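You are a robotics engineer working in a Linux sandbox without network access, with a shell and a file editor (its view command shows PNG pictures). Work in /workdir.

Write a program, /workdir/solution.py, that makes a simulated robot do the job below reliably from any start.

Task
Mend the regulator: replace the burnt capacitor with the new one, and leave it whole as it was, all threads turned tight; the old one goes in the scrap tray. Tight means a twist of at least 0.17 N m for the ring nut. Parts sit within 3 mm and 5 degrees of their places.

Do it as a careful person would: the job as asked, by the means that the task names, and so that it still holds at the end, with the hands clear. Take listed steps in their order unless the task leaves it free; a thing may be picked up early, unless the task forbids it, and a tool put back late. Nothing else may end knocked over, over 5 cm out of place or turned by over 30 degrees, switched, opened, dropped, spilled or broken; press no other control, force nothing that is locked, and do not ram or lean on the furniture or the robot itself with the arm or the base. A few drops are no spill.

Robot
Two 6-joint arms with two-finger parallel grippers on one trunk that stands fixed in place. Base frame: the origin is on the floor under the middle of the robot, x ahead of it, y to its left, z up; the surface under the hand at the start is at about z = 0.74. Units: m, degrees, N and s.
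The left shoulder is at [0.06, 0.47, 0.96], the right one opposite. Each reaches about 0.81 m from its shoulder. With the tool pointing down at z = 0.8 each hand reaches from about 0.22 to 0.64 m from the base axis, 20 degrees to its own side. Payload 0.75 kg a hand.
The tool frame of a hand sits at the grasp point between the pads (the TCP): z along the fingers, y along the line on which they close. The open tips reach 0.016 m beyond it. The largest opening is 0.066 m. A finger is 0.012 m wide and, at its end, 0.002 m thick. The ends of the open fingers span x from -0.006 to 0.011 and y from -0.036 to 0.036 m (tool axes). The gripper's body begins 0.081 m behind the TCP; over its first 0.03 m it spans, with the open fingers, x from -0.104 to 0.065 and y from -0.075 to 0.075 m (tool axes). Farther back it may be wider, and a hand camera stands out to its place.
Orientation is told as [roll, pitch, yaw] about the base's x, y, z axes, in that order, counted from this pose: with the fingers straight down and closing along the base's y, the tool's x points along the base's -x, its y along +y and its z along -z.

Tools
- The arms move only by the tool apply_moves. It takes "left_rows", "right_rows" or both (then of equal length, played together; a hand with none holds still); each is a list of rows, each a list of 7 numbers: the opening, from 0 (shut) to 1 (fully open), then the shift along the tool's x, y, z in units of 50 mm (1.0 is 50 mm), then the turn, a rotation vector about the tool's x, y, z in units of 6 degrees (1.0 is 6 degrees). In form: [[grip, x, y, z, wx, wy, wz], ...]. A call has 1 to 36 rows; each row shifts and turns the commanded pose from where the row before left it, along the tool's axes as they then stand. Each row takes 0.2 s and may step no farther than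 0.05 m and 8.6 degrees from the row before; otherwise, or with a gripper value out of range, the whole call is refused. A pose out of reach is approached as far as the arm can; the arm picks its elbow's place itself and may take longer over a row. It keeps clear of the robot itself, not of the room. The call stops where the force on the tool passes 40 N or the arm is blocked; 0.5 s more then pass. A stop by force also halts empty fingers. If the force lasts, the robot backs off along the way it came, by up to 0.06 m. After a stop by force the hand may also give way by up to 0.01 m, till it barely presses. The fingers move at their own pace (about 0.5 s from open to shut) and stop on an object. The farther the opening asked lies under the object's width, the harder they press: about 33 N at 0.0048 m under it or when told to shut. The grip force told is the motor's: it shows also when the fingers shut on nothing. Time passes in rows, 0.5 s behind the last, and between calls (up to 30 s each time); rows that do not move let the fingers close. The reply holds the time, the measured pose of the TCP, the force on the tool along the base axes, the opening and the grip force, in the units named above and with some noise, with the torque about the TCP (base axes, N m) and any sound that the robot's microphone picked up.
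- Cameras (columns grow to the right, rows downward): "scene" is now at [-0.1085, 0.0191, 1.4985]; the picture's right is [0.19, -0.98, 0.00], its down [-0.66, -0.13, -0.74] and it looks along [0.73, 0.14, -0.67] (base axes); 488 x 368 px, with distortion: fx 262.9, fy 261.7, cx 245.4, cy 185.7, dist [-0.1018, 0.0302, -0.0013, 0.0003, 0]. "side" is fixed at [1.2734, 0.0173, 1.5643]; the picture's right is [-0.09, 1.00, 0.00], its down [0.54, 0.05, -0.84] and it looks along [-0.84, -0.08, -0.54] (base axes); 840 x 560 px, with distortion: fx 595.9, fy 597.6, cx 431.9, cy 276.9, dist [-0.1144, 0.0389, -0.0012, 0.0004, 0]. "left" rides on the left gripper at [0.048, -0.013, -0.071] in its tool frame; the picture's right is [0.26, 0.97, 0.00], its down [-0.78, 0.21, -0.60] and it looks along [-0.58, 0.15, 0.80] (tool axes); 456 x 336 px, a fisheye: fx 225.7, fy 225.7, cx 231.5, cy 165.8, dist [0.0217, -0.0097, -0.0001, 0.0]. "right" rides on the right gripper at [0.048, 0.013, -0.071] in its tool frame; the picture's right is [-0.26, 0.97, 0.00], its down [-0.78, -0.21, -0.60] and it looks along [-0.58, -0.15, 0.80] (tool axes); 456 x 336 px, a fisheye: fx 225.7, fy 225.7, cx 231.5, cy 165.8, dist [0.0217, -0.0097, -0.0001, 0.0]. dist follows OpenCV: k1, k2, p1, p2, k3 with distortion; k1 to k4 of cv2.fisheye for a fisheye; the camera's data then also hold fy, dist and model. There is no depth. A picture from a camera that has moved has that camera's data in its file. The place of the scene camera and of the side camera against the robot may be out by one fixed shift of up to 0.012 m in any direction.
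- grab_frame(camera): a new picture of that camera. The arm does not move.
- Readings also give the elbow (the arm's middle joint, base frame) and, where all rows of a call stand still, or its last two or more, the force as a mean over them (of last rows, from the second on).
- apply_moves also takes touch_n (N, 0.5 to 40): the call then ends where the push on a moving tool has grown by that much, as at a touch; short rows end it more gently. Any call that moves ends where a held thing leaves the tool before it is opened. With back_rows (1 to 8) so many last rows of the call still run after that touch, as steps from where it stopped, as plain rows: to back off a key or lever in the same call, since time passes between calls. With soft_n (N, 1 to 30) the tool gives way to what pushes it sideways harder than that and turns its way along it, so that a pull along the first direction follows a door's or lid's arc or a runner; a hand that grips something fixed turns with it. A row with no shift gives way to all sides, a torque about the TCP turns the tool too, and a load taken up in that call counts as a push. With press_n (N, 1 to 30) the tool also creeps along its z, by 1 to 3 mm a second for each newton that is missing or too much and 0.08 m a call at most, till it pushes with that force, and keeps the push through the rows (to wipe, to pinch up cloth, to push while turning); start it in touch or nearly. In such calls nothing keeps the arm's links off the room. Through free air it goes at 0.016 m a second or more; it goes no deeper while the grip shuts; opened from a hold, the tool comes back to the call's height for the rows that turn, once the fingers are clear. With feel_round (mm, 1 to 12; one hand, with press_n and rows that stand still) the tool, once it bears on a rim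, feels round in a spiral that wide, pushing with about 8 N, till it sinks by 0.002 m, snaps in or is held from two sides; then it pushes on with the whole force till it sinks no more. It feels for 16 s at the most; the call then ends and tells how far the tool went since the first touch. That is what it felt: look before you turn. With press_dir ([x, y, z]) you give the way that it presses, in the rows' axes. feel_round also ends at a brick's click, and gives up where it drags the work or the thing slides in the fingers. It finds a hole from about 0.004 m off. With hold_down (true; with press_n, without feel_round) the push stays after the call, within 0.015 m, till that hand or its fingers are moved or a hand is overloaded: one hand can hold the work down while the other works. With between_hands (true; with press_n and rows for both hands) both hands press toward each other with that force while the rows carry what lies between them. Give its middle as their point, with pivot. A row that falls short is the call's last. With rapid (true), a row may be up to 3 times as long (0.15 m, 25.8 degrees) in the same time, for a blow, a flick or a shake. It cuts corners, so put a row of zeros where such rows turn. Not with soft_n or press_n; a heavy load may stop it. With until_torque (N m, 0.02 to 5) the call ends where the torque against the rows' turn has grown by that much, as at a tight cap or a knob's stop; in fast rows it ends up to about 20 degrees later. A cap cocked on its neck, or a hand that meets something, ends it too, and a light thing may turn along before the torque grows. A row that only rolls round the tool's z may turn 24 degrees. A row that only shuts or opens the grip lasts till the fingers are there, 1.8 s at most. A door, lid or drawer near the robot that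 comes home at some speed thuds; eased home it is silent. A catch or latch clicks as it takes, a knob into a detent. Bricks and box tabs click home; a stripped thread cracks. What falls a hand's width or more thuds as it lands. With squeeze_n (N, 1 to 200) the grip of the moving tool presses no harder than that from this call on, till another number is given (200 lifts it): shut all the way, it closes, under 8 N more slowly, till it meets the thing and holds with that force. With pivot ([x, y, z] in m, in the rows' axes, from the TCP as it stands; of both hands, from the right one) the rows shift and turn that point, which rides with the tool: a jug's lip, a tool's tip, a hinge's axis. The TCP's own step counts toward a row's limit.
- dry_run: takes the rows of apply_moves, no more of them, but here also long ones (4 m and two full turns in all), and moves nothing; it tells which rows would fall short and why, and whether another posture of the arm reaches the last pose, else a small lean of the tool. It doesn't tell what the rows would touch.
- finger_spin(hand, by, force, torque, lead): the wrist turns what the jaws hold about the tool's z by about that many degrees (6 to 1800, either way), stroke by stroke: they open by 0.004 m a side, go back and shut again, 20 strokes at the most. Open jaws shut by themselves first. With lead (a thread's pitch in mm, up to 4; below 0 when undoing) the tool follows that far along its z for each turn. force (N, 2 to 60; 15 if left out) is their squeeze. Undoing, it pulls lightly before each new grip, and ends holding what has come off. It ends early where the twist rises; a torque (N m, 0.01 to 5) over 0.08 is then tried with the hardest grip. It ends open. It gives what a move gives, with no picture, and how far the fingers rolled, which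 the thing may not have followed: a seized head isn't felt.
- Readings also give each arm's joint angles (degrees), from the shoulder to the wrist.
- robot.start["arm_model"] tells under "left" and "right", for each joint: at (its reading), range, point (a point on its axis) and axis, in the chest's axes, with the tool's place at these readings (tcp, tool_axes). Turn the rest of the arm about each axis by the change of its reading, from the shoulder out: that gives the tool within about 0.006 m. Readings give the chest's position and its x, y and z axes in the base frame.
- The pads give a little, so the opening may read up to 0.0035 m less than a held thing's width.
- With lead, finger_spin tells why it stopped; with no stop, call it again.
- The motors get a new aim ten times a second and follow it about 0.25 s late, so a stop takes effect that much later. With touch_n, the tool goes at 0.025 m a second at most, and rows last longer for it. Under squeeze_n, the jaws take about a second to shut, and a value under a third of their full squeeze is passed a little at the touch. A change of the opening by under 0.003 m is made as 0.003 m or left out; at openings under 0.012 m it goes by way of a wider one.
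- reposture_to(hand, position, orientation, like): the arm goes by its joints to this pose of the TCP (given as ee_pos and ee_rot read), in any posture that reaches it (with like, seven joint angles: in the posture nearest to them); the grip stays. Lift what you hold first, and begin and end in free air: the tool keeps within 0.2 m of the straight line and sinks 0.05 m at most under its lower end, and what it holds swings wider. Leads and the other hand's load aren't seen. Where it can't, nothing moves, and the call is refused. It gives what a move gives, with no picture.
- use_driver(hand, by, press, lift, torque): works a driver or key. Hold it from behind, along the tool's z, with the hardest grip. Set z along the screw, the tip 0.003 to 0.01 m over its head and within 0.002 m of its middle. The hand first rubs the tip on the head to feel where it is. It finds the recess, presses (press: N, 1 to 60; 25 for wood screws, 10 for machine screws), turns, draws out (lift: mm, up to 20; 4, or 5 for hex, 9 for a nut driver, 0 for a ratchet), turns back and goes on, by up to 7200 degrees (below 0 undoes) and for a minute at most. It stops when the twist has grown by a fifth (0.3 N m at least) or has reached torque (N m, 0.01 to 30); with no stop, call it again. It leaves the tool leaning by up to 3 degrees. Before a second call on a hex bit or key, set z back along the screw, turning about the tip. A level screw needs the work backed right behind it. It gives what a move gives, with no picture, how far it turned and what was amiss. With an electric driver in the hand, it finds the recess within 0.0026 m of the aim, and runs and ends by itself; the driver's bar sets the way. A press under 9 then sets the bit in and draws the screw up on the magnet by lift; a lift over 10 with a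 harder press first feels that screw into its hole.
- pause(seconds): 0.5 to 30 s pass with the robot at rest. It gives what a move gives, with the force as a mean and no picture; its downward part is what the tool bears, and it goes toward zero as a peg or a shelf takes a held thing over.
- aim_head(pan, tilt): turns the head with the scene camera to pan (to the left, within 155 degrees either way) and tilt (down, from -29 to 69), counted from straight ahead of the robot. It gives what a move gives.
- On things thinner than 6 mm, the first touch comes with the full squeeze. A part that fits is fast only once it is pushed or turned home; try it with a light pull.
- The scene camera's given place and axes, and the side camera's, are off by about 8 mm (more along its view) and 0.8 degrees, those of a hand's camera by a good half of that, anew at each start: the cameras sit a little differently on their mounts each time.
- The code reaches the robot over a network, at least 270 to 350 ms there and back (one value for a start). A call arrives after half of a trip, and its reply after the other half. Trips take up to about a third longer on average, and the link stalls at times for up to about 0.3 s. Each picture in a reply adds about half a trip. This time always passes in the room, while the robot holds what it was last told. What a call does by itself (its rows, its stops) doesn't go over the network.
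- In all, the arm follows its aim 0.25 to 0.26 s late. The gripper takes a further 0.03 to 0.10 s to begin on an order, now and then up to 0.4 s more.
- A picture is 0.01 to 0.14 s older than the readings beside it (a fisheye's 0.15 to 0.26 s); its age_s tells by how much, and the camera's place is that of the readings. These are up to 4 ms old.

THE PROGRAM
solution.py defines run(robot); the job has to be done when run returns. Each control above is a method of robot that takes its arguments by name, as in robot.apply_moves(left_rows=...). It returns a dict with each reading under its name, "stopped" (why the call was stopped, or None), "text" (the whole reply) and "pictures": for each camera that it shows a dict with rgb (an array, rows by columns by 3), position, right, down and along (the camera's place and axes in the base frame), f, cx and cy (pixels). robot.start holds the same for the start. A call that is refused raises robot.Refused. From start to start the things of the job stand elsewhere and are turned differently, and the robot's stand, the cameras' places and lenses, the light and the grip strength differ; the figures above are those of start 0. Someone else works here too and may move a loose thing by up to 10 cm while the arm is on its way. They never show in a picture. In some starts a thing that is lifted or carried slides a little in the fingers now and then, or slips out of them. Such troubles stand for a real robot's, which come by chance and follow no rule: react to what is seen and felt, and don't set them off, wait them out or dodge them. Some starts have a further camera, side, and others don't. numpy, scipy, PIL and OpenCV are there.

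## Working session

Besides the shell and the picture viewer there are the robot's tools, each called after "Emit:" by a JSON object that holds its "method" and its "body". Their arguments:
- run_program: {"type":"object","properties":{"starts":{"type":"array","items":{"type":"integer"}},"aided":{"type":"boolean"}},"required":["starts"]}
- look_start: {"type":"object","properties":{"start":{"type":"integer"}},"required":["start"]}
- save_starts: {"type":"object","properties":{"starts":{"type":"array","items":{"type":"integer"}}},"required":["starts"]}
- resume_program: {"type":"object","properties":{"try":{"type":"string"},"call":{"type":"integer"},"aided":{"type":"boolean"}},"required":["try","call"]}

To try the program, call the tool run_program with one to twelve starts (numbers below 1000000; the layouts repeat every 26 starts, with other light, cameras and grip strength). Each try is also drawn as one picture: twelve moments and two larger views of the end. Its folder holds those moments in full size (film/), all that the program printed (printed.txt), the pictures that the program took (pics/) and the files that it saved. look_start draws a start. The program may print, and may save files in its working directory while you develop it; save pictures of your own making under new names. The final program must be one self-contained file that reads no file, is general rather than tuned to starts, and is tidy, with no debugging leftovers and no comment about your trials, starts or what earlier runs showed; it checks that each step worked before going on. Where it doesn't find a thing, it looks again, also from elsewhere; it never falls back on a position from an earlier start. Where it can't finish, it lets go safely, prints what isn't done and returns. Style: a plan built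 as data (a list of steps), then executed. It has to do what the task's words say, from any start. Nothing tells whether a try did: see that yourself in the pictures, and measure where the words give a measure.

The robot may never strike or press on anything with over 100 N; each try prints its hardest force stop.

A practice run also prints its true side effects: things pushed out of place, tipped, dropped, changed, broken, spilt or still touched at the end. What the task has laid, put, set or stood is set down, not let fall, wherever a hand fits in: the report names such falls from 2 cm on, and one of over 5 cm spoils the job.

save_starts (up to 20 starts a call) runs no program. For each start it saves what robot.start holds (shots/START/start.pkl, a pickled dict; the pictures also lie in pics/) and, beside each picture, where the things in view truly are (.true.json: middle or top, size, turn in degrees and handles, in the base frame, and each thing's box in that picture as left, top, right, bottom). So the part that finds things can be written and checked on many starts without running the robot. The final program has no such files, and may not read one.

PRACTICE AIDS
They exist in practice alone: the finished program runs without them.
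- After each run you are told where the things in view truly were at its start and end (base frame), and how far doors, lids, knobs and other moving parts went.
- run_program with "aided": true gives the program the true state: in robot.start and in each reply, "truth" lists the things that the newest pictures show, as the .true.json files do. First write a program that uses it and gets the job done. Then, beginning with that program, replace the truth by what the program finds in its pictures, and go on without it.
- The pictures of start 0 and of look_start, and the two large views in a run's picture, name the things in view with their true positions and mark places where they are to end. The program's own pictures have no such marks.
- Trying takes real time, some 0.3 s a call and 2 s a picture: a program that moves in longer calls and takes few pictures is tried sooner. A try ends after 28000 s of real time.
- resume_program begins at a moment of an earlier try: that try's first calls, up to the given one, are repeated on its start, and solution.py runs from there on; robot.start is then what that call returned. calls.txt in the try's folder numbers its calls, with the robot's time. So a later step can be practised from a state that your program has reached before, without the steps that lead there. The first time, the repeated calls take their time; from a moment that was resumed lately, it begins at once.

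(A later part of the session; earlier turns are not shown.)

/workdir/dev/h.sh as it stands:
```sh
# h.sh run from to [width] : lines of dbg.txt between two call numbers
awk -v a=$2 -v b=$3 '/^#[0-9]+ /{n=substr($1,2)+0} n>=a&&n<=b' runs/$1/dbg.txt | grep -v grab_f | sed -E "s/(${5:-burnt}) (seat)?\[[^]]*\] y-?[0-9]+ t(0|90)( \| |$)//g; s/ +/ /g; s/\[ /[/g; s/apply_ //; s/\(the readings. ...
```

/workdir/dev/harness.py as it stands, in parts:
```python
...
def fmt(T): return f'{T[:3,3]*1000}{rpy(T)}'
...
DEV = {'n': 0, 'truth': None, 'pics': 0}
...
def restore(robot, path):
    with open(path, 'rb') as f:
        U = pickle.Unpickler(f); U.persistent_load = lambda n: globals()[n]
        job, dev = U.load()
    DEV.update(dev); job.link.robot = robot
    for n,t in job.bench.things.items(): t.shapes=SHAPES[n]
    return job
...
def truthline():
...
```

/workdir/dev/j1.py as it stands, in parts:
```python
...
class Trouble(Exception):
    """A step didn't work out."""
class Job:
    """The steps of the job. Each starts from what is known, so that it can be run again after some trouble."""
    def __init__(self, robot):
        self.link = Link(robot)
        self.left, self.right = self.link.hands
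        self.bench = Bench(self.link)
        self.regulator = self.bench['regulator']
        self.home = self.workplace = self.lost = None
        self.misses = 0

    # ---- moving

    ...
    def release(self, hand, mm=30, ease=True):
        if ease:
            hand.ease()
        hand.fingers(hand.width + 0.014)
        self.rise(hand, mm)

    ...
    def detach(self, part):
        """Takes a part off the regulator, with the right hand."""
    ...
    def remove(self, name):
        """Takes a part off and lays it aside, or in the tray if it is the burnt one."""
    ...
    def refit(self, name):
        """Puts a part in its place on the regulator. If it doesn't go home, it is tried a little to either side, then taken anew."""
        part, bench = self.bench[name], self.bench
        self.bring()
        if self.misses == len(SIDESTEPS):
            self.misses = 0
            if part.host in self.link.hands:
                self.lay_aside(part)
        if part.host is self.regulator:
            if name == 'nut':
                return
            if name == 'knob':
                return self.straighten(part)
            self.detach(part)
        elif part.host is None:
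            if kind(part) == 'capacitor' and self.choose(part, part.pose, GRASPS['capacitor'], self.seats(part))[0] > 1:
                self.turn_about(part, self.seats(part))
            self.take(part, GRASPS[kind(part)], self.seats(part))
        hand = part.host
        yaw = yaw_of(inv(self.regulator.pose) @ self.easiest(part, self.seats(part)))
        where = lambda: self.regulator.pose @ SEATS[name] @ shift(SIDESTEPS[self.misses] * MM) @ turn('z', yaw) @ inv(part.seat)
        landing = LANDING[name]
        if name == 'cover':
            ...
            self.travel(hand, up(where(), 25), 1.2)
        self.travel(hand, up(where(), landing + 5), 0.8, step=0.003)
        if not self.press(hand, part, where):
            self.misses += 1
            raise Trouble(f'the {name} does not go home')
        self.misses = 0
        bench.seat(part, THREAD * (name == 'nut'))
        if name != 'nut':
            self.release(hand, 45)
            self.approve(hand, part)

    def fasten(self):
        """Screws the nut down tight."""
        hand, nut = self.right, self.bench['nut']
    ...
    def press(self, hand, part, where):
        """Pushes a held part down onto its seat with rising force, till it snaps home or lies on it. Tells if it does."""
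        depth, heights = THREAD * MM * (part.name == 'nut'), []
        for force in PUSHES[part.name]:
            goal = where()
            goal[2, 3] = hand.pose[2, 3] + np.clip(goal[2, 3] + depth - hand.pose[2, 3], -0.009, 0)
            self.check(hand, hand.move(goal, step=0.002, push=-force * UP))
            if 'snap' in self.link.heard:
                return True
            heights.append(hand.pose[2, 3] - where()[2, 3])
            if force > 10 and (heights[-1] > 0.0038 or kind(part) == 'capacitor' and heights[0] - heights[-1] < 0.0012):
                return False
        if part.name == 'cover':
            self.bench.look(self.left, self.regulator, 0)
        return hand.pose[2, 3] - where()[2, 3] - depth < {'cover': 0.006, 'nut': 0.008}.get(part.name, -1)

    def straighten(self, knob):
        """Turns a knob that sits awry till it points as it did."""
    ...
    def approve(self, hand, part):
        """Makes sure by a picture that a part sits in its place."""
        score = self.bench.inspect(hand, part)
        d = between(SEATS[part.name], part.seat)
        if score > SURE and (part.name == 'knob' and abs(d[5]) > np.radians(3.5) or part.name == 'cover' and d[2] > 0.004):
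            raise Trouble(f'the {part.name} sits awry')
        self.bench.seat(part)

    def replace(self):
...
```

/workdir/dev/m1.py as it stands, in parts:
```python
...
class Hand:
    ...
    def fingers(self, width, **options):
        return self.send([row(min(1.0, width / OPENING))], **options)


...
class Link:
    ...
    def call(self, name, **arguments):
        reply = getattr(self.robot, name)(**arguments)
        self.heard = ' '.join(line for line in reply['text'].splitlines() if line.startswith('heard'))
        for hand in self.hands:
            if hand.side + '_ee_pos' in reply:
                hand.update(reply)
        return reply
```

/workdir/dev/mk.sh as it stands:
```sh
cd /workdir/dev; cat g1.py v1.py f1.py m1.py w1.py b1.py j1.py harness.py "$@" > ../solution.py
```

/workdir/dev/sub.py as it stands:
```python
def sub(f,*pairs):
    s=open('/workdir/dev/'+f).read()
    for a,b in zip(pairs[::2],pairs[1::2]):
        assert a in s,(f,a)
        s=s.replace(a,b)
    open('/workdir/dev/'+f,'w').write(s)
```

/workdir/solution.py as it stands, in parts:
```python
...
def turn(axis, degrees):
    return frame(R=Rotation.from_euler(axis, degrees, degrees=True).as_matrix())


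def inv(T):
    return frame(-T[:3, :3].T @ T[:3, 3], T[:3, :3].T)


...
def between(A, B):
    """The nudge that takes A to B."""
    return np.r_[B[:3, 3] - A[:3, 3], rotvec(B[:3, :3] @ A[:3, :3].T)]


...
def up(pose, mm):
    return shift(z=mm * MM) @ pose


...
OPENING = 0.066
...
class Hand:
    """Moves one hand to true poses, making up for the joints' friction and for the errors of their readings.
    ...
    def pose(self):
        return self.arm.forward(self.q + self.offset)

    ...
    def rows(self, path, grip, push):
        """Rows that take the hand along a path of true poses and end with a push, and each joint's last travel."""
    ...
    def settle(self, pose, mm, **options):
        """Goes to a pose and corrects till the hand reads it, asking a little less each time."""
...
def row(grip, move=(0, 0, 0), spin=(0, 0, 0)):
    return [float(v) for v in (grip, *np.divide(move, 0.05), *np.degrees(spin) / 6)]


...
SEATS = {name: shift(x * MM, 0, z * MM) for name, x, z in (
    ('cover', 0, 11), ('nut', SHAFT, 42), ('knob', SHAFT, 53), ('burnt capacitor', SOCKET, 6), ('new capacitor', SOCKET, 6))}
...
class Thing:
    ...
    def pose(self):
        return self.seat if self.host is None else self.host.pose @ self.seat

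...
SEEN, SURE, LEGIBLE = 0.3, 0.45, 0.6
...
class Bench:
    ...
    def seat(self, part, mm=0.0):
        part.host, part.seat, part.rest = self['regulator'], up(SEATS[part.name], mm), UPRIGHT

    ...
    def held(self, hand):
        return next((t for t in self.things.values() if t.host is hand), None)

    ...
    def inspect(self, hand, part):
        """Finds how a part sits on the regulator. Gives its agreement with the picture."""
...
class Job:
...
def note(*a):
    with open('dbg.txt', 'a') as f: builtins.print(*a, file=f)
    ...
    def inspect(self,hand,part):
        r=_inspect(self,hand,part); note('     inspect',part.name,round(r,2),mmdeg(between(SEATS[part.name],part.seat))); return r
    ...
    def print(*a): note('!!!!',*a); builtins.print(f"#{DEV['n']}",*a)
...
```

Emit:
{"method": "resume_program", "body": {"try": "034_start31", "call": 464, "aided": true}}

```text
start 31: the program ran to its end; ended at 952 s after 33 calls; force stops 0; side effects: none; picture: runs/038_start31/film.png
truly, at the start (base frame, m): regulator cover middle [0.492, 0.165, 0.79], turned -90.0 degrees; new capacitor middle [0.477, 0.025, 0.781], turned -90.0 degrees; speed knob middle [0.492, 0.135, 0.825], turned -90.0 degrees; scrap tray top [0.492, -0.07, 0.768], turned -90.0 degrees; scrap tray middle [0.492, -0.07, 0.776], turned -90.0 degrees; regulator base middle [0.492, 0.165, 0.795], turned -90.0 degrees; brown job board middle [0.577, 0.165, 0.755], turned -90.0 degrees
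truly, at the end (base frame, m): regulator cover middle [0.491, 0.166, 0.79], turned -90.0 degrees; new capacitor middle [0.491, 0.184, 0.787], turned -90.0 degrees; ring nut middle [0.491, 0.136, 0.81], turned 23.0 degrees; speed knob middle [0.368, -0.151, 0.755], turned -103.0 degrees; burnt capacitor middle [0.491, -0.065, 0.777], turned -120.0 degrees; scrap tray top [0.492, -0.07, 0.768], turned -90.0 degrees; regulator base middle [0.491, 0.166, 0.795], turned -90.0 degrees; scrap tray middle [0.492, -0.07, 0.776], turned -90.0 degrees; brown job board middle [0.577, 0.165, 0.755], turned -90.0 degrees
```

```bash
cd /workdir; cat runs/038_start31/printed.txt; sh dev/h.sh 038_start31 0 900 220 'burnt|new c|cover' | head -40; ls runs/038_start31
```

```text
== checkpoint 464 trouble
===== refit ('knob',)
#465 t=864.8 R5 [311. -73.3 878.7][0.2 15.2 -88.3] F[8.4 11.7 -4.1] T[13 -30 -5] w65.9 g0 
 T: new c seat[4 1 2] y0 t60 | nut seat[0 0 0] y113 t0 | knob seat[3 -16 -13] y3 t47 | regul [319 -22 740] y-90 t0
 look right regulator True {'board': 0.89, 'tray': 0.44, 'regul': 0.47} eps [-0.5 -0.8 0.3 -0. -0.2 0.1] rel [4.3 -5.7 0.3 0.2 0.2 -1.1] err [-3.6 -1.4 -0.4]
#467 t=867.5 R5 [316.1 -60.1 834.5][-0.2 14.9 -84.1] F[-6.8 -10.1 3.1] T[-21 23 3] w65.9 g0 
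 T: new c seat[4 1 2] y0 t60 | nut seat[0 0 0] y113 t0 | knob seat[3 -16 -13] y3 t47 | regul [319 -22 740] y-90 t0
 look right regulator True {'board': 0.87, 'tray': 0.5, 'regul': 0.45} eps [0.3 -0.2 -0.1 0. -0.1 -0. ] rel [-0. 0.7 -0.5 -0.1 0.1 -0.1] err [-3.4 -0.9 -0.4]
#469 t=870.3 R6 [316.9 -58.3 812.5][0. 15.2 -84.1] F[1.7 0.5 5.6] T[-18 29 -2] w48.1 g1 
#470 t=872.0 R4 [316.3 -58.9 811.8][-0.1 15.1 -84.1] F[1.4 2.6 3.7] T[-15 32 7] w48.0 g0 
#471 t=877.8 R1 [316.1 -58.7 811.9][-0.2 15. -84.9] F[-2.2 -2.2 6.7] T[4 19 -4] w29.4 g33 
#472 t=879.6 R5 [314.5 -57.9 816.9][0.1 15.2 -90.3] F[7.9 11.4 -3.7] T[-17 39 5] w25.5 g33 
#473 t=880.7 R1 [315.6 -56.6 817. ][0.4 15.5 -90.3] F[4.7 6.7 -0.3] T[-20 37 2] w25.3 g33 
#474 t=882.0 R1 [315.9 -57.9 816.8][0.6 15.2 -90.3] F[1.3 1.9 -0.8] T[10 0 -5] w39.3 g0 
#475 t=884.4 R8 [315.4 -56.6 861. ][0.1 15.4 -90.4] F[0.2 0.8 -8.6] T[28 -19 -11] w39.3 g0 
 T: new c seat[4 -1 1] y0 t60 | nut seat[0 0 0] y113 t0 | knob seat[4 -27 -13] y1 t90 | regul [336 -17 740] y-92 t0
 search regulator [332.5 -18.4 740. ][0. 0. -92.3] 0.45 1.0s
 look right regulator False {'board': 0.92, 'tray': 0.43} eps [0.1 0. 0. 0. -0. 0. ] rel [-0.2 -0.2 0.2 -0.1 -0. 0. ] err [-20.4 -5.9 1.6]
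 inspect knob 0.17 [-0.3 -0.8 8.9 0.1 -0. -4.3]
== checkpoint 476 refitknob
===== replace ()
#477 t=888.5 R6 [315.1 -57.2 886.6][0.1 15.5 -90.4] F[3.2 3.8 -6.6] T[14 -10 -3] w39.3 g0 
#478 t=892.5 R15 [297.5 -319.5 980.6][1. 0.3 -45. ] F[7.6 4.3 -0.9] T[17 -25 -5] w66.0 g0 
#479 t=897.2 L19 [315.5 -14.9 866.6][0.1 9.1 89.2] F[-7.5 13.3 0.4] T[-5 -18 -8] w66.0 g0 
 T: new c seat[4 -1 1] y0 t60 | nut seat[0 0 0] y113 t0 | knob seat[4 -27 -13] y1 t90 | regul [336 -17 740] y-92 t0
 search regulator [332.6 -18.5 740. ][0. 0. -92.1] 0.57 18.2s
 look left regulator True {'board': 0.72, 'tray': 0.63, 'regul': 0.57} eps [0.5 -0.1 0.8 -0.2 -0.1 -0. ] rel [5.8 -15. 1.7 0.6 -0.2 2. ] err [-3.7 -1.8 -0.1]
#481 t=918.4 L5 [333.3 -15.8 825.7][0.1 9.5 88.6] F[-7.8 14.3 2.1] T[36 8 -6] w66.0 g0 
 T: new c seat[4 -1 1] y0 t60 | nut seat[0 0 0] y113 t0 | knob seat[4 -27 -13] y1 t90 | regul [336 -17 740] y-92 t0
 look left regulator True {'board': 0.77, 'tray': 0.6, 'regul': 0.53} eps [0.2 -0.3 0.4 -0.1 0. -0. ] rel [0.4 -0. -0.3 -0.1 0. -0. ] err [-4. -1.7 -0.1]
#483 t=920.9 L4 [332.9 -18.2 825.8][0.1 10.1 87.8] F[-0.2 -0.1 3.4] T[32 7 -6] w66.0 g0 
#484 t=922.6 L4 [332.9 -17.8 823.8][0. 10.2 87.8] F[2.4 -4. 4.4] T[32 6 -9] w66.0 g0 
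#485 t=925.2 L9 [332.6 -18.8 773.9][-0.3 10.3 87.8] F[2.5 -4.9 3.7] T[31 11 -5] w66.0 g0 
#486 t=927.0 L1 [332.2 -18.8 773.6][-0.3 10.2 87.7] F[-2.2 5.9 5.8] T[-20 -6 -2] w56.8 g33 
#487 t=929.2 L7 [332.1 -19.5 792.6][-0.4 10.4 87.6] F[5.1 -8.8 -7.9] T[7 -6 0] w56.8 g33 
#488 t=933.3 L16 [487.8 162.5 823.3][0.1 10.5 90.3] F[1.9 -1. 3.8] T[27 24 -7] w56.8 g33 ['heard: thud']
 T: new c seat[4 0 2] y-1 t59 | nut seat[0 -1 1] y113 t0 | knob [368 -148 737] y-104 t90 | regul [491 164 787] y-89 t0
 grip regulator 0.36 moved [-0.3 0.1 -0.2 0.1 -0.1 0. ] seat [-6.3 0.1 32.8]
 look left board True {'board': 0.85} eps [0.2 -0.2 -0.5 -0.2 0. -0. ] rel [0.1 -0.2 -0.9 -0.1 -0.1 -0. ] err [-3.5 -1. 0.1]
#490 t=936.4 L4 [486.6 163.7 804. ][0. 10.4 89.7] F[-5.2 3.6 0.3] T[-15 -27 9] w56.8 g33 
calls.txt
ck_464_trouble.pkl
ck_476_refitknob.pkl
ck_495_replace.pkl
ck_497_withdraw.pkl
dbg.txt
film
film.png
k_466.pkl
k_468.pkl
k_476.pkl
k_480.pkl
k_482.pkl
k_489.pkl
l_466.jpg
l_468.jpg
l_476.jpg
l_480.jpg
l_482.jpg
l_489.jpg
pics
printed.txt
solution.py
```

```bash
cd /workdir; for p in knob cover "new capacitor"; do echo "$p:"; grep -h "inspect $p" runs/03[0-4]_*/dbg.txt | sed -E "s/ +inspect $p //" | sort -n | sed -E 's/ +/ /g' | awk 'NR<=7||NR%8==0'; done; ls runs/038_start31/film
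```

```text
knob:
0.74 [ 0. -0.1 0.1 -0. -0.1 -0.1]
0.74 [-0. 0. 0.4 -0. -0. 0.4]
0.75 [ 0. -0.1 0.1 -0. -0.1 0.9]
0.75 [ 0.1 -0.1 -0.2 -0. -0.1 0. ]
0.75 [ 0.1 -0.2 -0.5 -0. -0.1 0.2]
0.76 [ 0. -0.1 0.6 -0. -0.1 -0. ]
0.76 [ 0.2 -0.2 -0.8 -0.1 -0.1 -0.3]
0.77 [ 0.1 -0. 0.2 -0. -0.1 -0.4]
0.8 [-0.1 0.1 0.6 -0. -0.1 0.1]
0.83 [ 0.1 -0.1 -0.1 -0. -0.1 -0.9]
0.86 [ 0.2 -0.2 -0.2 -0.1 -0.1 0. ]
cover:
0.65 [-0.1 -0. 0.2 -0. -0.2 -0. ]
0.66 [ 0. -0. 0.1 -0. -0.1 0. ]
0.67 [ 0. 0. 0. 0. -0.1 0. ]
0.68 [ 0. 0. 0.1 0.1 -0.1 -0. ]
0.71 [ 0. 0. 0. 0. -0.1 0. ]
0.72 [ 0. -0. 0. -0. -0.1 0. ]
0.73 [ 0. 0. 0. -0. -0.1 -0. ]
0.74 [ 0. -0. -0. -0. -0.1 0. ]
0.76 [-0. -0. 0. -0. -0.2 0. ]
0.78 [-0. -0. 0. -0. -0.1 0. ]
0.8 [ 0. 0. -0. 0.1 0. -0. ]
new capacitor:
0.42 [-0. -0.6 9. 0.1 0. 0.5]
0.47 [ 0. -0.4 3.6 0. -0. 0.1]
0.53 [ 0.2 -0.9 3.4 0.1 0. -0.2]
0.53 [-0.2 -0.4 -1.5 0.1 -0. 1.8]
0.53 [-0.3 -0.5 2. 0.1 -0.1 0.8]
0.56 [ 0. -0.9 2.9 0.1 0. -0.1]
0.56 [ 0.2 -0.5 3. 0.1 -0.1 2.4]
0.56 [ 0.2 -0.8 2.4 0.1 -0.1 3.2]
0.62 [ 0.1 -0. -0.9 0. -0. 0. ]
0.66 [ 0.1 -1.1 3.3 0.1 0. -0.1]
0.71 [-0. -0.6 2.5 0. 0. -0.5]
00_90s.png
01_116s.png
02_147s.png
03_175s.png
04_219s.png
05_275s.png
06_341s.png
07_426s.png
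08_531s.png
09_623s.png
10_770s.png
11_952s.png
```

```bash
cd /workdir/dev; python - <<'EOF'
from sub import sub
sub('j1.py',
"""        self.misses = 0

    # ---- moving""","""        self.misses, self.snapped = 0, set()

    # ---- moving""",
"""            if name == 'nut':
                return
            if name == 'knob':
                return self.straighten(part)
            self.detach(part)
""","""            if name == 'nut' or part in self.snapped:
                return self.straighten(part) if name == 'knob' else None
            self.detach(part)
""",
"""            if 'snap' in self.link.heard:
                return True
""","""            if 'snap' in self.link.heard:
                self.snapped.add(part)
                return True
""",
"""            self.release(hand, 45)
            self.approve(hand, part)

    def fasten""","""            self.release(hand, 45)
        if name in ('cover', 'knob'):
            self.approve(hand, part)

    def fasten""",
"""        score = self.bench.inspect(hand, part)
        d = between(SEATS[part.name], part.seat)
        if score > SURE and (part.name == 'knob' and abs(d[5]) > np.radians(3.5) or part.name == 'cover' and d[2] > 0.004):
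            raise Trouble(f'the {part.name} sits awry')
        self.bench.seat(part)
""","""        seen = self.bench.inspect(hand, part) > SURE
        miss = between(SEATS[part.name], part.seat)
        if seen and (abs(miss[5]) > np.radians(3.5) if part.name == 'knob' else miss[2] > 0.004):
            raise Trouble(f'the {part.name} sits awry')
        self.bench.seat(part)
        if not seen:
            raise Trouble(f'the {part.name} is not seen in its place')
""")
EOF
cat > x4.py <<'EOF'
# injected troubles, for testing the recovery
_run=run
def run(robot):
    todo=eval(open('/workdir/dev/inject.txt').read())
    for i,plan in enumerate(todo):
        try: os.mkdir(f'/workdir/dev/lock/{i}'); break
        except FileExistsError: continue
    builtins.print('INJECT',plan); note('INJECT',plan)
    plan=list(plan); state={'step':None}
    att=Job.attempt
    def attempt(self,step,*a,**k):
        state['step']=' '.join((step,*a)); state['job']=self
        return att(self,step,*a,**k)
    Job.attempt=attempt
    send=Hand.send
    def snd(self,rows,**o):
        job=state.get('job')
        if job and job.bench.held(self) and len(rows)>=10 and np.abs(np.array(rows)[:,1:3]).sum()>1.2:
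            for p in plan:
                if p[0]==state['step'] and p[1]=='drop':
                    plan.remove(p); k=max(1,int((len(rows)-2)*p[2]))
                    send(self,rows[:k]); send(self,[row(min(1,self.width/OPENING+.25))]); send(self,[row(0)])
                    note('INJECTED drop'); return 'the held thing left the tool'
        return send(self,rows,**o)
    Hand.send=snd
    press=Job.press
    def prs(self,hand,part,where):
        for p in plan:
            if p[0]==state['step'] and p[1]=='turn':
                plan.remove(p); w=where; where=lambda: self.regulator.pose@SEATS[part.name]@turn('z',p[2])@inv(part.seat)
                hand.settle(up(where(),14),0.8); note('INJECTED turn')
        return press(self,hand,part,where)
    Job.press=prs
    _run(robot)
EOF
cat > inject.txt <<'EOF'
[[('remove knob','drop',.5),('refit knob','turn',7)],
 [('remove nut','drop',.5),('refit cover','drop',.5)],
 [('remove cover','drop',.4),('refit knob','drop',.6)],
 [('remove burnt capacitor','drop',.5),('refit nut','drop',.7)],
 [('refit new capacitor','drop',.5),('replace','drop',.5)],
 [('remove knob','drop',.15),('refit knob','turn',-7)],
]
EOF
rm -rf lock; mkdir lock; cd ..; sh dev/mk.sh x4.py; python -c "import ast;ast.parse(open('solution.py').read())"
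```

```text
(no output)
```

Emit:
{"method": "run_program", "body": {"starts": [37,38,39,40,41,42], "aided": true}}

```text
start 37: the program ran to its end; ended at 989 s after 529 calls; force stops 0; side effects: none; picture: runs/039_start37/film.png
truly, at the start (base frame, m): regulator cover middle [0.442, 0.115, 0.79], turned -90.0 degrees; new capacitor middle [0.427, -0.025, 0.781], turned -90.0 degrees; speed knob middle [0.442, 0.085, 0.825], turned -90.0 degrees; scrap tray top [0.442, -0.12, 0.768], turned -90.0 degrees; scrap tray middle [0.442, -0.12, 0.776], turned -90.0 degrees; regulator base middle [0.442, 0.115, 0.795], turned -90.0 degrees; brown job board middle [0.527, 0.115, 0.755], turned -90.0 degrees
truly, at the end (base frame, m): regulator cover middle [0.442, 0.114, 0.79], turned -90.0 degrees; new capacitor middle [0.442, 0.136, 0.785], turned -90.0 degrees; speed knob middle [0.442, 0.084, 0.825], turned -97.0 degrees; burnt capacitor middle [0.43, -0.14, 0.777], turned -37.0 degrees; scrap tray top [0.442, -0.12, 0.768], turned -90.0 degrees; scrap tray middle [0.442, -0.12, 0.776], turned -90.0 degrees; regulator base middle [0.443, 0.114, 0.795], turned -90.0 degrees; brown job board middle [0.527, 0.115, 0.755], turned -90.0 degrees
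INJECT [('remove knob', 'drop', 0.15), ('refit knob', 'turn', -7)]
#41 remove knob: the knob slipped out of the fingers
#490 refit knob: the knob sits awry
#529 The regulator is mended.

start 38: the program ran to its end; ended at 1273 s after 655 calls; force stops 0; side effects: regulator base was pushed out of place; picture: runs/039_start38/film.png
truly, at the start (base frame, m): regulator cover middle [0.542, 0.215, 0.79], turned -90.0 degrees; new capacitor middle [0.527, 0.075, 0.781], turned -90.0 degrees; speed knob middle [0.542, 0.185, 0.825], turned -90.0 degrees; scrap tray top [0.542, -0.02, 0.768], turned -90.0 degrees; scrap tray middle [0.542, -0.02, 0.776], turned -90.0 degrees; regulator base middle [0.542, 0.215, 0.795], turned -90.0 degrees; brown job board middle [0.627, 0.215, 0.755], turned -90.0 degrees
truly, at the end (base frame, m): regulator cover middle [0.321, -0.02, 0.766], turned -94.0 degrees; new capacitor middle [0.322, 0.002, 0.761], turned -93.0 degrees; speed knob middle [0.319, -0.049, 0.801], turned -88.0 degrees; burnt capacitor middle [0.546, -0.018, 0.777], turned -118.0 degrees; scrap tray top [0.542, -0.02, 0.768], turned -90.0 degrees; regulator base middle [0.321, -0.019, 0.771], turned -93.0 degrees; scrap tray middle [0.542, -0.02, 0.776], turned -90.0 degrees; brown job board middle [0.627, 0.215, 0.755], turned -90.0 degrees
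INJECT [('remove knob', 'drop', 0.5), ('refit knob', 'turn', 7)]
#43 remove knob: the knob slipped out of the fingers
#273 refit new capacitor: the new capacitor does not go home
#470 refit knob: the knob is not where it was
#494 refit knob: the knob sits awry
#506 refit knob: the knob sits awry
#536 refit knob: the knob sits awry
#549 refit knob: the knob sits awry
#562 refit knob: the knob sits awry
#596 refit knob: the knob sits awry
#610 refit knob: the knob sits awry
#621 refit knob: the knob sits awry
#653 refit knob: the knob sits awry
#655 Not done: refit knob, replace, withdraw

start 39: the program ran to its end; ended at 1053 s after 561 calls; force stops 0; side effects: none; picture: runs/039_start39/film.png
truly, at the start (base frame, m): regulator cover middle [0.442, 0.165, 0.79], turned -90.0 degrees; new capacitor middle [0.427, 0.025, 0.781], turned -90.0 degrees; ring nut middle [0.442, 0.135, 0.81], turned -90.0 degrees; speed knob middle [0.442, 0.135, 0.825], turned -90.0 degrees; scrap tray top [0.442, -0.07, 0.768], turned -90.0 degrees; scrap tray middle [0.442, -0.07, 0.776], turned -90.0 degrees; regulator base middle [0.442, 0.165, 0.795], turned -90.0 degrees; brown job board middle [0.527, 0.165, 0.755], turned -90.0 degrees
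truly, at the end (base frame, m): regulator cover middle [0.443, 0.166, 0.79], turned -90.0 degrees; new capacitor middle [0.443, 0.188, 0.785], turned -90.0 degrees; speed knob middle [0.443, 0.136, 0.825], turned -91.0 degrees; burnt capacitor middle [0.451, -0.074, 0.777], turned -152.0 degrees; scrap tray top [0.442, -0.07, 0.768], turned -90.0 degrees; regulator base middle [0.443, 0.166, 0.795], turned -90.0 degrees; scrap tray middle [0.442, -0.07, 0.776], turned -90.0 degrees; brown job board middle [0.527, 0.165, 0.755], turned -90.0 degrees
INJECT [('remove nut', 'drop', 0.5), ('refit cover', 'drop', 0.5)]
#199 remove nut: the nut slipped out of the fingers
#307 refit cover: the cover slipped out of the fingers
#561 The regulator is mended.

start 40: the program ran to its end; ended at 731 s after 327 calls; force stops 0; side effects: regulator base was pushed out of place; picture: runs/039_start40/film.png
truly, at the start (base frame, m): regulator cover middle [0.542, 0.165, 0.79], turned -90.0 degrees; new capacitor middle [0.527, 0.025, 0.781], turned -90.0 degrees; speed knob middle [0.542, 0.135, 0.825], turned -90.0 degrees; scrap tray top [0.542, -0.07, 0.768], turned -90.0 degrees; scrap tray middle [0.542, -0.07, 0.776], turned -90.0 degrees; regulator base middle [0.542, 0.165, 0.795], turned -90.0 degrees; brown job board middle [0.627, 0.165, 0.755], turned -90.0 degrees
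truly, at the end (base frame, m): regulator cover middle [0.291, -0.3, 0.755], turned -90.0 degrees; new capacitor middle [0.442, 0.059, 0.755], turned 88.0 degrees; ring nut middle [0.289, -0.198, 0.744], turned -54.0 degrees; speed knob middle [0.289, -0.147, 0.748], turned -90.0 degrees; burnt capacitor middle [0.532, -0.086, 0.777], turned -110.0 degrees; scrap tray top [0.542, -0.07, 0.768], turned -90.0 degrees; regulator base middle [0.3, -0.035, 0.771], turned -92.0 degrees; scrap tray middle [0.542, -0.07, 0.776], turned -90.0 degrees
INJECT [('refit new capacitor', 'drop', 0.5), ('replace', 'drop', 0.5)]
#253 refit new capacitor: the new capacitor slipped out of the fingers
#261 refit new capacitor: the new capacitor was not found
#269 refit new capacitor: the new capacitor was not found
#277 refit new capacitor: the new capacitor was not found
#285 refit new capacitor: the new capacitor was not found
#293 refit new capacitor: the new capacitor was not found
#301 refit new capacitor: the new capacitor was not found
#309 refit new capacitor: the new capacitor was not found
#317 refit new capacitor: the new capacitor was not found
#325 refit new capacitor: the new capacitor was not found
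#327 Not done: refit new capacitor, refit cover, refit nut, fasten, refit knob, replace, withdraw

start 41: the program ran to its end; ended at 531 s after 259 calls; force stops 0; side effects: regulator base was pushed out of place; burnt capacitor was dropped, not set down; picture: runs/039_start41/film.png
truly, at the start (base frame, m): regulator cover middle [0.492, 0.115, 0.79], turned -90.0 degrees; new capacitor middle [0.477, -0.025, 0.781], turned -90.0 degrees; speed knob middle [0.492, 0.085, 0.825], turned -90.0 degrees; scrap tray top [0.492, -0.12, 0.768], turned -90.0 degrees; scrap tray middle [0.492, -0.12, 0.776], turned -90.0 degrees; regulator base middle [0.492, 0.115, 0.795], turned -90.0 degrees; brown job board middle [0.577, 0.115, 0.755], turned -90.0 degrees
truly, at the end (base frame, m): regulator cover middle [0.297, -0.301, 0.755], turned -90.0 degrees; new capacitor middle [0.477, -0.025, 0.781], turned -90.0 degrees; ring nut middle [0.296, -0.202, 0.744], turned -58.0 degrees; speed knob middle [0.294, -0.145, 0.748], turned -89.0 degrees; burnt capacitor middle [0.376, -0.025, 0.749], turned 82.0 degrees; scrap tray top [0.492, -0.12, 0.768], turned -90.0 degrees; scrap tray middle [0.492, -0.12, 0.776], turned -90.0 degrees; regulator base middle [0.309, -0.028, 0.771], turned -92.0 degrees; brown job board middle [0.577, 0.115, 0.755], turned -90.0 degrees
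INJECT [('remove burnt capacitor', 'drop', 0.5), ('refit nut', 'drop', 0.7)]
#236 remove burnt capacitor: the burnt capacitor slipped out of the fingers
#241 remove burnt capacitor: no hand can take the burnt capacitor where it lies
#243 remove burnt capacitor: no hand can take the burnt capacitor where it lies
#245 remove burnt capacitor: no hand can take the burnt capacitor where it lies
#247 remove burnt capacitor: no hand can take the burnt capacitor where it lies
#249 remove burnt capacitor: no hand can take the burnt capacitor where it lies
#251 remove burnt capacitor: no hand can take the burnt capacitor where it lies
#253 remove burnt capacitor: no hand can take the burnt capacitor where it lies
#255 remove burnt capacitor: no hand can take the burnt capacitor where it lies
#257 remove burnt capacitor: no hand can take the burnt capacitor where it lies
#259 Not done: remove burnt capacitor, refit new capacitor, refit cover, refit nut, fasten, refit knob, replace, withdraw

start 42: the program ran to its end; ended at 1104 s after 535 calls; force stops 0; side effects: none; picture: runs/039_start42/film.png
truly, at the start (base frame, m): regulator cover middle [0.442, 0.065, 0.79], turned -90.0 degrees; new capacitor middle [0.427, -0.075, 0.781], turned -90.0 degrees; ring nut middle [0.442, 0.035, 0.81], turned -90.0 degrees; speed knob middle [0.442, 0.035, 0.825], turned -90.0 degrees; scrap tray top [0.442, -0.17, 0.768], turned -90.0 degrees; scrap tray middle [0.442, -0.17, 0.776], turned -90.0 degrees; regulator base middle [0.442, 0.065, 0.795], turned -90.0 degrees; brown job board middle [0.527, 0.065, 0.755], turned -90.0 degrees
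truly, at the end (base frame, m): regulator cover middle [0.441, 0.065, 0.79], turned -90.0 degrees; new capacitor middle [0.44, 0.087, 0.785], turned -90.0 degrees; ring nut middle [0.441, 0.035, 0.81], turned 20.0 degrees; speed knob middle [0.441, 0.035, 0.825], turned -91.0 degrees; burnt capacitor middle [0.443, -0.177, 0.777], turned -175.0 degrees; scrap tray top [0.442, -0.17, 0.768], turned -90.0 degrees; scrap tray middle [0.442, -0.17, 0.776], turned -90.0 degrees; regulator base middle [0.441, 0.065, 0.795], turned -90.0 degrees
INJECT [('remove cover', 'drop', 0.4), ('refit knob', 'drop', 0.6)]
#209 remove cover: the cover slipped out of the fingers
#482 refit knob: the knob slipped out of the fingers
#535 The regulator is mended.
```

```bash
cd /workdir; sh dev/h.sh 039_start37 474 508 200 'burnt|new c|cover|nut'
```

```text
#474 t=881.8 R4 [313.8 -67.4 833.4][0.2 14.7 -89.7] F[-2.3 -1.9 2.5] T[16 -20 -4] w28.9 g32 
 T: knob seat[0 -1 24] y0 t0 | regul [312 -29 740] y-89 t0
 grip knob 0.74 moved [0.1 0. -0.1 0.1 -0. -0.2] seat [1.9 -0. 17.4]
 look right regulator True {'board': 0.84, 'tray': 0.8, 'regul': 0.88} eps [0.4 0.3 -0.4 0. 0. 0. ] rel [0.3 0.2 -0.1 -0.1 0. -0. ] err [1.1 -2.5 0.1]
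#476 t=885.0 R7 [312.3 -67.7 821.9][0.2 14.7 -90.1] F[0.9 -0.9 3.5] T[-17 2 9] w28.9 g33 
#477 t=886.6 R4 [312.3 -67.9 821.5][0.1 14.9 -90.5] F[4.2 7.8 -7.1] T[20 -16 -5] w28.9 g33 
#478 t=888.3 R4 [313.5 -68.3 822.1][-0.2 15.3 -90.5] F[1.9 4. -6.8] T[2 -17 2] w28.9 g33 
#479 t=889.9 R4 [313.4 -68.9 822.4][0.1 14.7 -89.9] F[1.3 1.7 -7.8] T[19 -11 -11] w28.9 g33 
#480 t=891.6 R4 [314.4 -67.6 823.6][0.5 15.1 -90. ] F[3.4 5.3 -5. ] T[-17 6 14] w28.9 g33 
#481 t=893.4 R5 [313.7 -65.1 826.7][0.2 15.2 -97.2] F[8.2 11.4 -4.9] T[-12 24 0] w28.9 g33 
#482 t=895.1 R4 [312.6 -67. 823.9][0.3 15.3 -97.2] F[4.9 5.5 -0.3] T[-30 8 12] w28.9 g33 
INJECTED turn
#483 t=897.7 R9 [312.6 -68.1 813.8][0. 14.8 -97.6] F[-0.2 0. 3.8] T[-20 11 7] w28.9 g33 
#484 t=900.4 R9 [312.9 -67.7 810.2][0.2 15. -96.9] F[0.4 0.7 14.1] T[-20 10 12] w28.9 g33 
#485 t=902.7 R7 [313. -67.7 810.1][0.1 15. -97.2] F[-1.9 -2.4 14.7] T[17 -8 6] w28.9 g33 
#486 t=905.4 R9 [313.1 -67.8 809. ][0.1 15.1 -97.4] F[3.8 4.5 25.1] T[-12 3 20] w28.9 g33 ['heard: snap']
#487 t=907.3 R5 [313. -68.2 809.7][-0. 14.7 -96.9] F[-1.6 -1.8 -6.6] T[8 -18 -3] w28.9 g34 
#488 t=908.5 R1 [313.4 -68.3 809.9][0.2 14.7 -96.7] F[3. 2.7 -4.9] T[-14 26 -2] w42.9 g0 
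#489 t=911.0 R8 [313.5 -67.4 855.6][0. 14.8 -97.1] F[0.9 1.7 -7. ] T[27 -9 -11] w42.9 g0 
 T: knob seat[0 0 0] y-7 t0 | regul [311 -30 740] y-89 t0
 look right regulator True {'board': 0.86, 'tray': 0.78, 'regul': 0.73} eps [0.2 0.2 -0.1 -0. -0.1 0. ] rel [-0.3 0.1 0.3 0.1 -0. -0.4] err [1.6 -1.9 0.4]
 inspect knob 0.83 [0.3 -0. -0.1 -0. -0.1 -8. ]
!!!! refit knob: the knob sits awry
== checkpoint 490 trouble
#491 t=913.6 R4 [312. -77. 879.6][0.1 15. -96.7] F[6.9 9.8 -4.3] T[12 -25 -3] w65.9 g0 
 T: knob seat[0 0 0] y-7 t0 | regul [311 -30 740] y-89 t0
 look right regulator True {'board': 0.82, 'tray': 0.72, 'regul': 0.9} eps [-0.1 0.1 0.1 -0. -0.1 0. ] rel [-0. -0.3 0.1 0. -0. 0. ] err [1.6 -2. 0.4]
#493 t=916.3 R5 [312.6 -71.3 834.2][0. 15.2 -96.4] F[0.8 0. 3.7] T[-22 14 13] w65.9 g0 
 T: knob seat[0 0 0] y-7 t0 | regul [311 -30 740] y-89 t0
 look right regulator True {'board': 0.84, 'tray': 0.76, 'regul': 0.9} eps [0.1 0.1 0. -0. -0.1 -0. ] rel [0.1 0.4 -0.1 -0. 0. -0.1] err [1.5 -1.9 0.4]
#495 t=919.3 R6 [313.1 -70.2 810.8][-0.4 14.4 -96.8] F[-4.7 -7.9 3.9] T[-26 15 10] w48.0 g0 
#496 t=921.0 R4 [313.5 -66.7 811.4][0.2 15.1 -96.8] F[6.9 8.3 -4.9] T[-16 22 1] w48.0 g0 
#497 t=922.6 R4 [312.1 -67.6 812.6][0.1 15.2 -96.3] F[6.8 11.3 -6.1] T[-12 -1 9] w48.0 g0 
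#498 t=924.4 R1 [311.6 -67.7 812.8][0.1 15.3 -96.3] F[6.4 8.7 -0.7] T[-14 0 4] w28.9 g33 
#499 t=926.2 R5 [313.8 -65.7 817.2][0.6 15.8 -88.4] F[-7.3 -8.8 0.6] T[4 -27 0] w28.9 g34 
#500 t=927.3 R1 [313.3 -65.8 817.3][0.4 15.8 -88.3] F[-4. -3.8 0.2] T[5 -28 0] w28.9 g32 
#501 t=928.7 R1 [313.9 -66.3 817. ][0.6 15.6 -88.1] F[-2.8 -3.9 0.7] T[17 -8 -10] w42.9 g0 
#502 t=931.2 R8 [314.9 -65.3 864.3][0.6 15.9 -88.5] F[3.5 3.2 -7.5] T[23 -12 -9] w42.9 g0 
 T: knob seat[0 0 0] y-7 t0 | regul [308 -27 740] y-81 t0
 look right regulator True {'board': 0.81, 'tray': 0.84, 'regul': 0.5} eps [0. -0.3 0.8 0.1 -0. 0.1] rel [2.6 -0.7 1. 0. 0.2 -1.6] err [4. -2.7 -5.8]
 inspect knob 0.83 [0. 0. 0.7 -0. -0.1 -1.8]
== checkpoint 503 refitknob
===== replace ()
#504 t=934.1 R6 [314. -66.3 888.9][0.4 15.8 -88.1] F[1.8 1.7 -7.3] T[28 -8 -8] w42.9 g0 
#505 t=938.2 R15 [298.6 -319.2 983.2][1.1 0.6 -45.1] F[8.1 5.4 0.6] T[25 -16 -10] w65.9 g0 
#506 t=942.9 L19 [314.6 -20.6 865.6][-0.5 9.1 92.9] F[-8.4 15.3 0.5] T[-34 -11 4] w65.9 g0 
 T: knob seat[0 0 0] y-7 t0 | regul [308 -27 740] y-81 t0
 look left regulator True {'board': 0.55, 'tray': 0.66, 'regul': 0.78} eps [-0.5 0.1 -0.2 0.3 -0.1 0.1] rel [0.5 2.5 0.5 0.2 0.3 -6. ] err [1.6 -2.7 0.1]
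#508 t=945.7 L5 [309.3 -28. 827.2][0.1 9.7 99. ] F[2.3 -4.4 3.8] T[33 15 -5] w65.9 g0 
```

```bash
cd /workdir; sh dev/h.sh 039_start38 490 537 170 'burnt|new c|cover|nut' | grep -v "look right"
```

```text
#490 t=975.6 R9 [309.3 -55.5 809.7][0. 15.2 -46.9] F[-2.6 -4.1 16.7] T[40 -11 -19] w28.7 g33 ['heard: snap']
#491 t=977.0 R3 [308.7 -55.6 809.9][0. 15. -46.9] F[8.1 9.6 -1.8] T[-11 43 -3] w28.7 g33 
#492 t=978.0 R1 [309. -56.4 809.7][0.1 14.8 -46.6] F[5.8 7.9 -3.4] T[-9 22 -1] w42.7 g0 
#493 t=980.4 R8 [308.3 -55.1 853. ][-0.3 14.9 -46.4] F[1.4 1.5 -9. ] T[32 -20 -14] w42.7 g0 
 T: knob seat[-1 0 0] y5 t0 | regul [310 -22 740] y-96 t0
 inspect knob 0.86 [-0.2 0. -0.1 -0. -0.2 5.2]
!!!! refit knob: the knob sits awry
== checkpoint 494 trouble
#495 t=985.5 R15 [303.7 -71.5 877. ][-0.2 14.5 -92. ] F[8.4 12.3 -2.9] T[-21 33 2] w65.7 g0 
 T: knob seat[-1 0 0] y5 t0 | regul [310 -22 740] y-96 t0
#497 t=988.1 R5 [304.6 -57.6 835.5][0.3 14.9 -92.1] F[-3.9 -7.3 3. ] T[-33 15 13] w65.7 g0 
 T: knob seat[-1 0 0] y5 t0 | regul [310 -22 740] y-96 t0
#499 t=991.2 R6 [304.3 -57.2 813.3][-0.1 15.2 -91.6] F[1.5 1.2 4.8] T[-33 19 10] w47.7 g0 
#500 t=992.8 R4 [304.6 -58.9 810.1][-0. 14.6 -91.7] F[-1.6 -2.6 3. ] T[-6 15 -1] w47.7 g0 
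#501 t=994.0 R1 [304.7 -59. 810. ][-0. 14.6 -91.8] F[-1.7 -1.7 4.5] T[-10 12 5] w28.9 g33 
#502 t=995.6 R4 [304.3 -58.9 810.5][-0.1 14.4 -96.6] F[7.9 11.7 -7.2] T[-21 24 1] w28.9 g32 
#503 t=996.7 R1 [304.7 -58.9 810.1][-0. 14.6 -96.9] F[0.6 0.9 0.8] T[-7 18 2] w28.9 g33 
#504 t=997.9 R1 [305.4 -59.3 810.1][0.1 14.5 -97.1] F[1. 1.5 0.6] T[-9 11 -2] w42.9 g0 
#505 t=1000.3 R8 [305.5 -57. 856.9][0. 14.9 -96.7] F[0.3 1.7 -7.6] T[34 -18 -6] w42.9 g0 
 T: knob seat[0 0 0] y6 t0 | regul [313 -22 740] y-102 t0
 inspect knob 0.83 [-0.2 0. 0. -0. -0.1 5. ]
!!!! refit knob: the knob sits awry
== checkpoint 506 trouble
#507 t=1003.2 R6 [304.9 -57.3 884. ][0.2 15.2 -96.8] F[1.2 2.4 -8.4] T[36 -15 -4] w42.9 g0 
#508 t=1007.5 R16 [299.5 -320.3 981.2][0.4 0.3 -45.3] F[9.3 4.7 -0.7] T[23 -12 -7] w65.9 g0 
#509 t=1012.1 L19 [314.9 -11.7 864.6][0.1 9.2 77.8] F[-7.9 15.3 0.1] T[-15 -25 -2] w66.0 g0 
 T: knob seat[0 0 0] y6 t0 | regul [313 -22 740] y-102 t0
 look left regulator True {'board': 0.86, 'tray': 0.58, 'regul': 0.94} eps [-0.5 0.2 0.4 -0.2 -0.1 0.1] rel [-0.2 -1.4 0.9 0.3 -0.3 0.3] err [-0.9 -2.3 -0.2]
#511 t=1014.8 L5 [314.2 -24. 826. ][0.2 9.5 78.1] F[-6.7 13. 2.7] T[32 6 -6] w66.0 g0 
 T: knob seat[0 0 0] y6 t0 | regul [313 -22 740] y-102 t0
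 look left regulator True {'board': 0.86, 'regul': 0.9} eps [-0.2 -0.1 0.1 -0.2 0. 0.1] rel [0.3 0.3 -0.3 -0.1 -0. 0. ] err [-0.9 -2.4 -0.2]
#513 t=1017.4 L4 [312.8 -23.7 822.9][-0. 10. 77.8] F[8.3 -16. -4.9] T[18 0 -3] w66.0 g0 
#514 t=1019.9 L8 [312.3 -24.3 772.9][-0.2 10.3 77.9] F[1.9 -1.1 5.3] T[28 8 -5] w66.0 g0 
#515 t=1021.6 L1 [312.1 -24.1 772.5][-0.2 10.2 77.7] F[-2.9 6.5 5.2] T[-3 -25 1] w56.8 g33 
#516 t=1023.8 L7 [311.5 -24.6 788.9][-0.1 10.3 77.8] F[7.1 -11.4 -9.9] T[-21 -5 7] w56.8 g33 
#517 t=1025.8 L6 [315.1 -17.3 792.9][0. 9.6 90. ] F[10.8 -19.6 -9.3] T[23 20 0] w56.8 g33 
 T: cover seat[0 0 -1] y0 t1 | new c seat[0 0 0] y0 t1 | knob seat[0 0 0] y6 t1 | regul [316 -15 760] y-90 t1
 grip regulator 0.74 moved [0.1 0.1 -0.2 0.1 0.1 0. ] seat [-5.4 0.1 31.9]
 look left board False {} eps [-0.2 -0.1 0.2 -0.2 0. 0.1] rel [0. 0. 0. 0. 0. 0.] err [0.3 -2.3 0. ]
#519 t=1029.0 L4 [314. -18. 779.9][0.2 9.6 90.1] F[0.2 2.5 2.5] T[31 1 -10] w56.8 g34 
#520 t=1030.6 L4 [314.6 -18.5 779.6][-0.1 9.8 90. ] F[3.2 -6.4 -9.1] T[-25 -9 1] w56.8 g33 
#521 t=1032.6 L6 [315. -20.7 772.5][-0.2 10.4 90. ] F[-5.7 11. 11.5] T[56 14 -10] w56.8 g33 
#522 t=1033.8 L1 [314.3 -18.5 766.1][0. 9.9 90.1] F[-6.4 11.7 3.8] T[1 -10 -5] w66.0 g0 
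#523 t=1036.1 L7 [314.8 -20.3 799.7][-0.2 10.2 89.7] F[0.1 -0.5 -7.9] T[-28 -5 5] w66.0 g0 
#524 t=1038.1 L6 [314.1 -19.8 822.9][-0.2 10.3 89.7] F[1.5 -1.1 -7.8] T[-32 -5 6] w66.0 g0 
#525 t=1043.0 L20 [297. 380.2 982.9][-1.3 0.4 45.3] F[8.3 -3.2 -0.4] T[-17 -23 4] w66.0 g0 
#526 t=1046.8 R15 [317.7 -68.8 876.9][-0. 14.1 -84.6] F[-5.8 -9.3 0.9] T[-11 -2 7] w65.9 g0 
 T: knob seat[0 0 0] y6 t0 | regul [316 -18 740] y-90 t0
#528 t=1049.5 R5 [314.8 -57.5 832.7][-0.3 14.9 -85.6] F[1.2 0.7 4. ] T[-33 18 12] w65.9 g0 
 T: knob seat[0 0 0] y6 t0 | regul [316 -18 740] y-90 t0
#530 t=1052.2 R6 [315.9 -56.1 811.6][-0.2 14.8 -85.6] F[0.7 0.7 5. ] T[-29 14 13] w47.9 g0 
#531 t=1053.5 R1 [315.9 -56. 811.4][-0.1 14.8 -85.6] F[2.3 1.9 7.1] T[-37 44 21] w28.9 g33 
#532 t=1055.1 R4 [314. -55.1 811.6][-0. 14.9 -90.2] F[2.8 3.8 -9.9] T[33 -18 -14] w28.9 g34 
#533 t=1056.3 R2 [314. -55.4 811.5][-0.1 14.9 -90.3] F[3.2 1.5 4.6] T[-24 28 6] w28.9 g32 
#534 t=1057.9 R1 [314.3 -55.2 811.4][-0. 15. -90.3] F[3.6 4.3 0.7] T[-29 17 9] w42.9 g0 
#535 t=1060.4 R8 [314.5 -54.3 855.3][-0.3 14.8 -90.1] F[2. 1.2 -7.7] T[33 -20 -8] w42.9 g0 
 T: knob seat[0 0 0] y5 t0 | regul [317 -18 740] y-94 t0
 inspect knob 0.84 [-0.1 -0. -0.4 -0. -0.1 4.7]
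!!!! refit knob: the knob sits awry
== checkpoint 536 trouble
#537 t=1062.9 R4 [313. -66. 878.][0.1 15.2 -90.3] F[7.3 11. -4.9] T[32 -20 -12] w65.9 g0 
```

```bash
cd /workdir; cat > dev/x3.py <<'EOF'
def run(robot):
    job=restore(robot,'/workdir/runs/034_start31/ck_464_trouble.pkl')
    job.link.call('pause',seconds=0.5)
    job.left.grip=job.right.grip=0.0
    def shot():
        r=robot.grab_frame(camera='right'); DEV['truth']=r['truth']
        builtins.print(truthline()[-150:])
    shot()
    goal=job.right.pose
    for deg in (-7,-7,14):
        v=goal[:3,:3].T@np.array([0,0,np.radians(deg/2)])
        r=job.link.call('apply_moves',right_rows=[row(0,spin=v),row(0,spin=v),row(0),row(0)])
        builtins.print(fmt(job.right.pose),job.right.force,job.right.torque*100,job.right.width,job.link.heard,r['stopped'])
        shot()
        job.right.fingers(0.04); job.link.call('pause',seconds=1); shot()
        job.right.fingers(0)
EOF
sh dev/mk.sh x3.py
```

```text
(no output)
```

Emit:
{"method": "resume_program", "body": {"try": "034_start31", "call": 478, "aided": true}}

```text
start 31: the program ran to its end; ended at 911 s after 20 calls; force stops 0; side effects: regulator base was pushed out of place; regulator cover is still touched; speed knob is still touched; picture: runs/040_start31/film.png
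truly, at the start (base frame, m): regulator cover middle [0.492, 0.165, 0.79], turned -90.0 degrees; new capacitor middle [0.477, 0.025, 0.781], turned -90.0 degrees; speed knob middle [0.492, 0.135, 0.825], turned -90.0 degrees; scrap tray top [0.492, -0.07, 0.768], turned -90.0 degrees; scrap tray middle [0.492, -0.07, 0.776], turned -90.0 degrees; regulator base middle [0.492, 0.165, 0.795], turned -90.0 degrees; brown job board middle [0.577, 0.165, 0.755], turned -90.0 degrees
truly, at the end (base frame, m): regulator cover middle [0.312, -0.026, 0.766], turned -86.0 degrees; ring nut middle [0.314, -0.057, 0.786], turned 33.0 degrees; speed knob middle [0.314, -0.057, 0.801], turned -83.0 degrees; burnt capacitor middle [0.479, -0.093, 0.777], turned 17.0 degrees; scrap tray top [0.492, -0.07, 0.768], turned -90.0 degrees; regulator base middle [0.312, -0.027, 0.771], turned -86.0 degrees; scrap tray middle [0.492, -0.07, 0.776], turned -90.0 degrees; brown job board middle [0.577, 0.165, 0.755], turned -90.0 degrees; folded blue shorts middle [0.458, -0.2, 0.498], turned -89.0 degrees; plywood board middle [0.462, -0.195, 0.469], turned -90.0 degrees
cover seat[-1  1  0] y0 t0 | nut seat[0 0 0] y119 t0 | knob seat[0 0 0] y7 t0 | burnt [479 -93 768] y17 t90 | regul [314 -26 740] y-92 t0
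[310.3 -62.4 810.3][ -0.1  14.7 -90.8] [3.  3.7 3.9] [-36.   9.  19.] 0.0289  None
cover seat[0 0 0] y0 t0 | nut seat[0 0 0] y119 t0 | knob seat[0 0 0] y1 t0 | burnt [479 -93 768] y17 t90 | regul [315 -25 740] y-92 t0
cover seat[0 0 0] y0 t0 | nut seat[0 0 0] y119 t0 | knob seat[0 0 0] y1 t0 | burnt [479 -93 768] y17 t90 | regul [315 -25 740] y-92 t0
[310.8 -61.3 810.3][ -0.2  14.6 -97.7] [4.5 4.5 2.4] [-29.  16.   6.] 0.0289  None
cover seat[0 1 0] y0 t0 | nut seat[0 1 0] y119 t0 | knob seat[0 1 0] y-5 t0 | burnt [479 -93 768] y17 t90 | regul [315 -25 740] y-91 t0
cover seat[-1  1  0] y0 t0 | nut seat[0 1 0] y119 t0 | knob seat[0 1 0] y-5 t0 | burnt [479 -93 768] y17 t90 | regul [315 -25 740] y-91 t0
[310.8 -63.3 810.6][  0.   14.8 -85.8] [ -7.4 -10.1  -0.2] [12. -4. -5.] 0.0289  None
cover seat[-1  0  0] y0 t0 | nut seat[0 0 0] y119 t0 | knob seat[0 0 0] y3 t0 | burnt [479 -93 768] y17 t90 | regul [312 -27 740] y-86 t0
cover seat[-1  0  0] y0 t0 | nut seat[0 0 0] y119 t0 | knob seat[0 0 0] y3 t0 | burnt [479 -93 768] y17 t90 | regul [312 -27 740] y-86 t0
```

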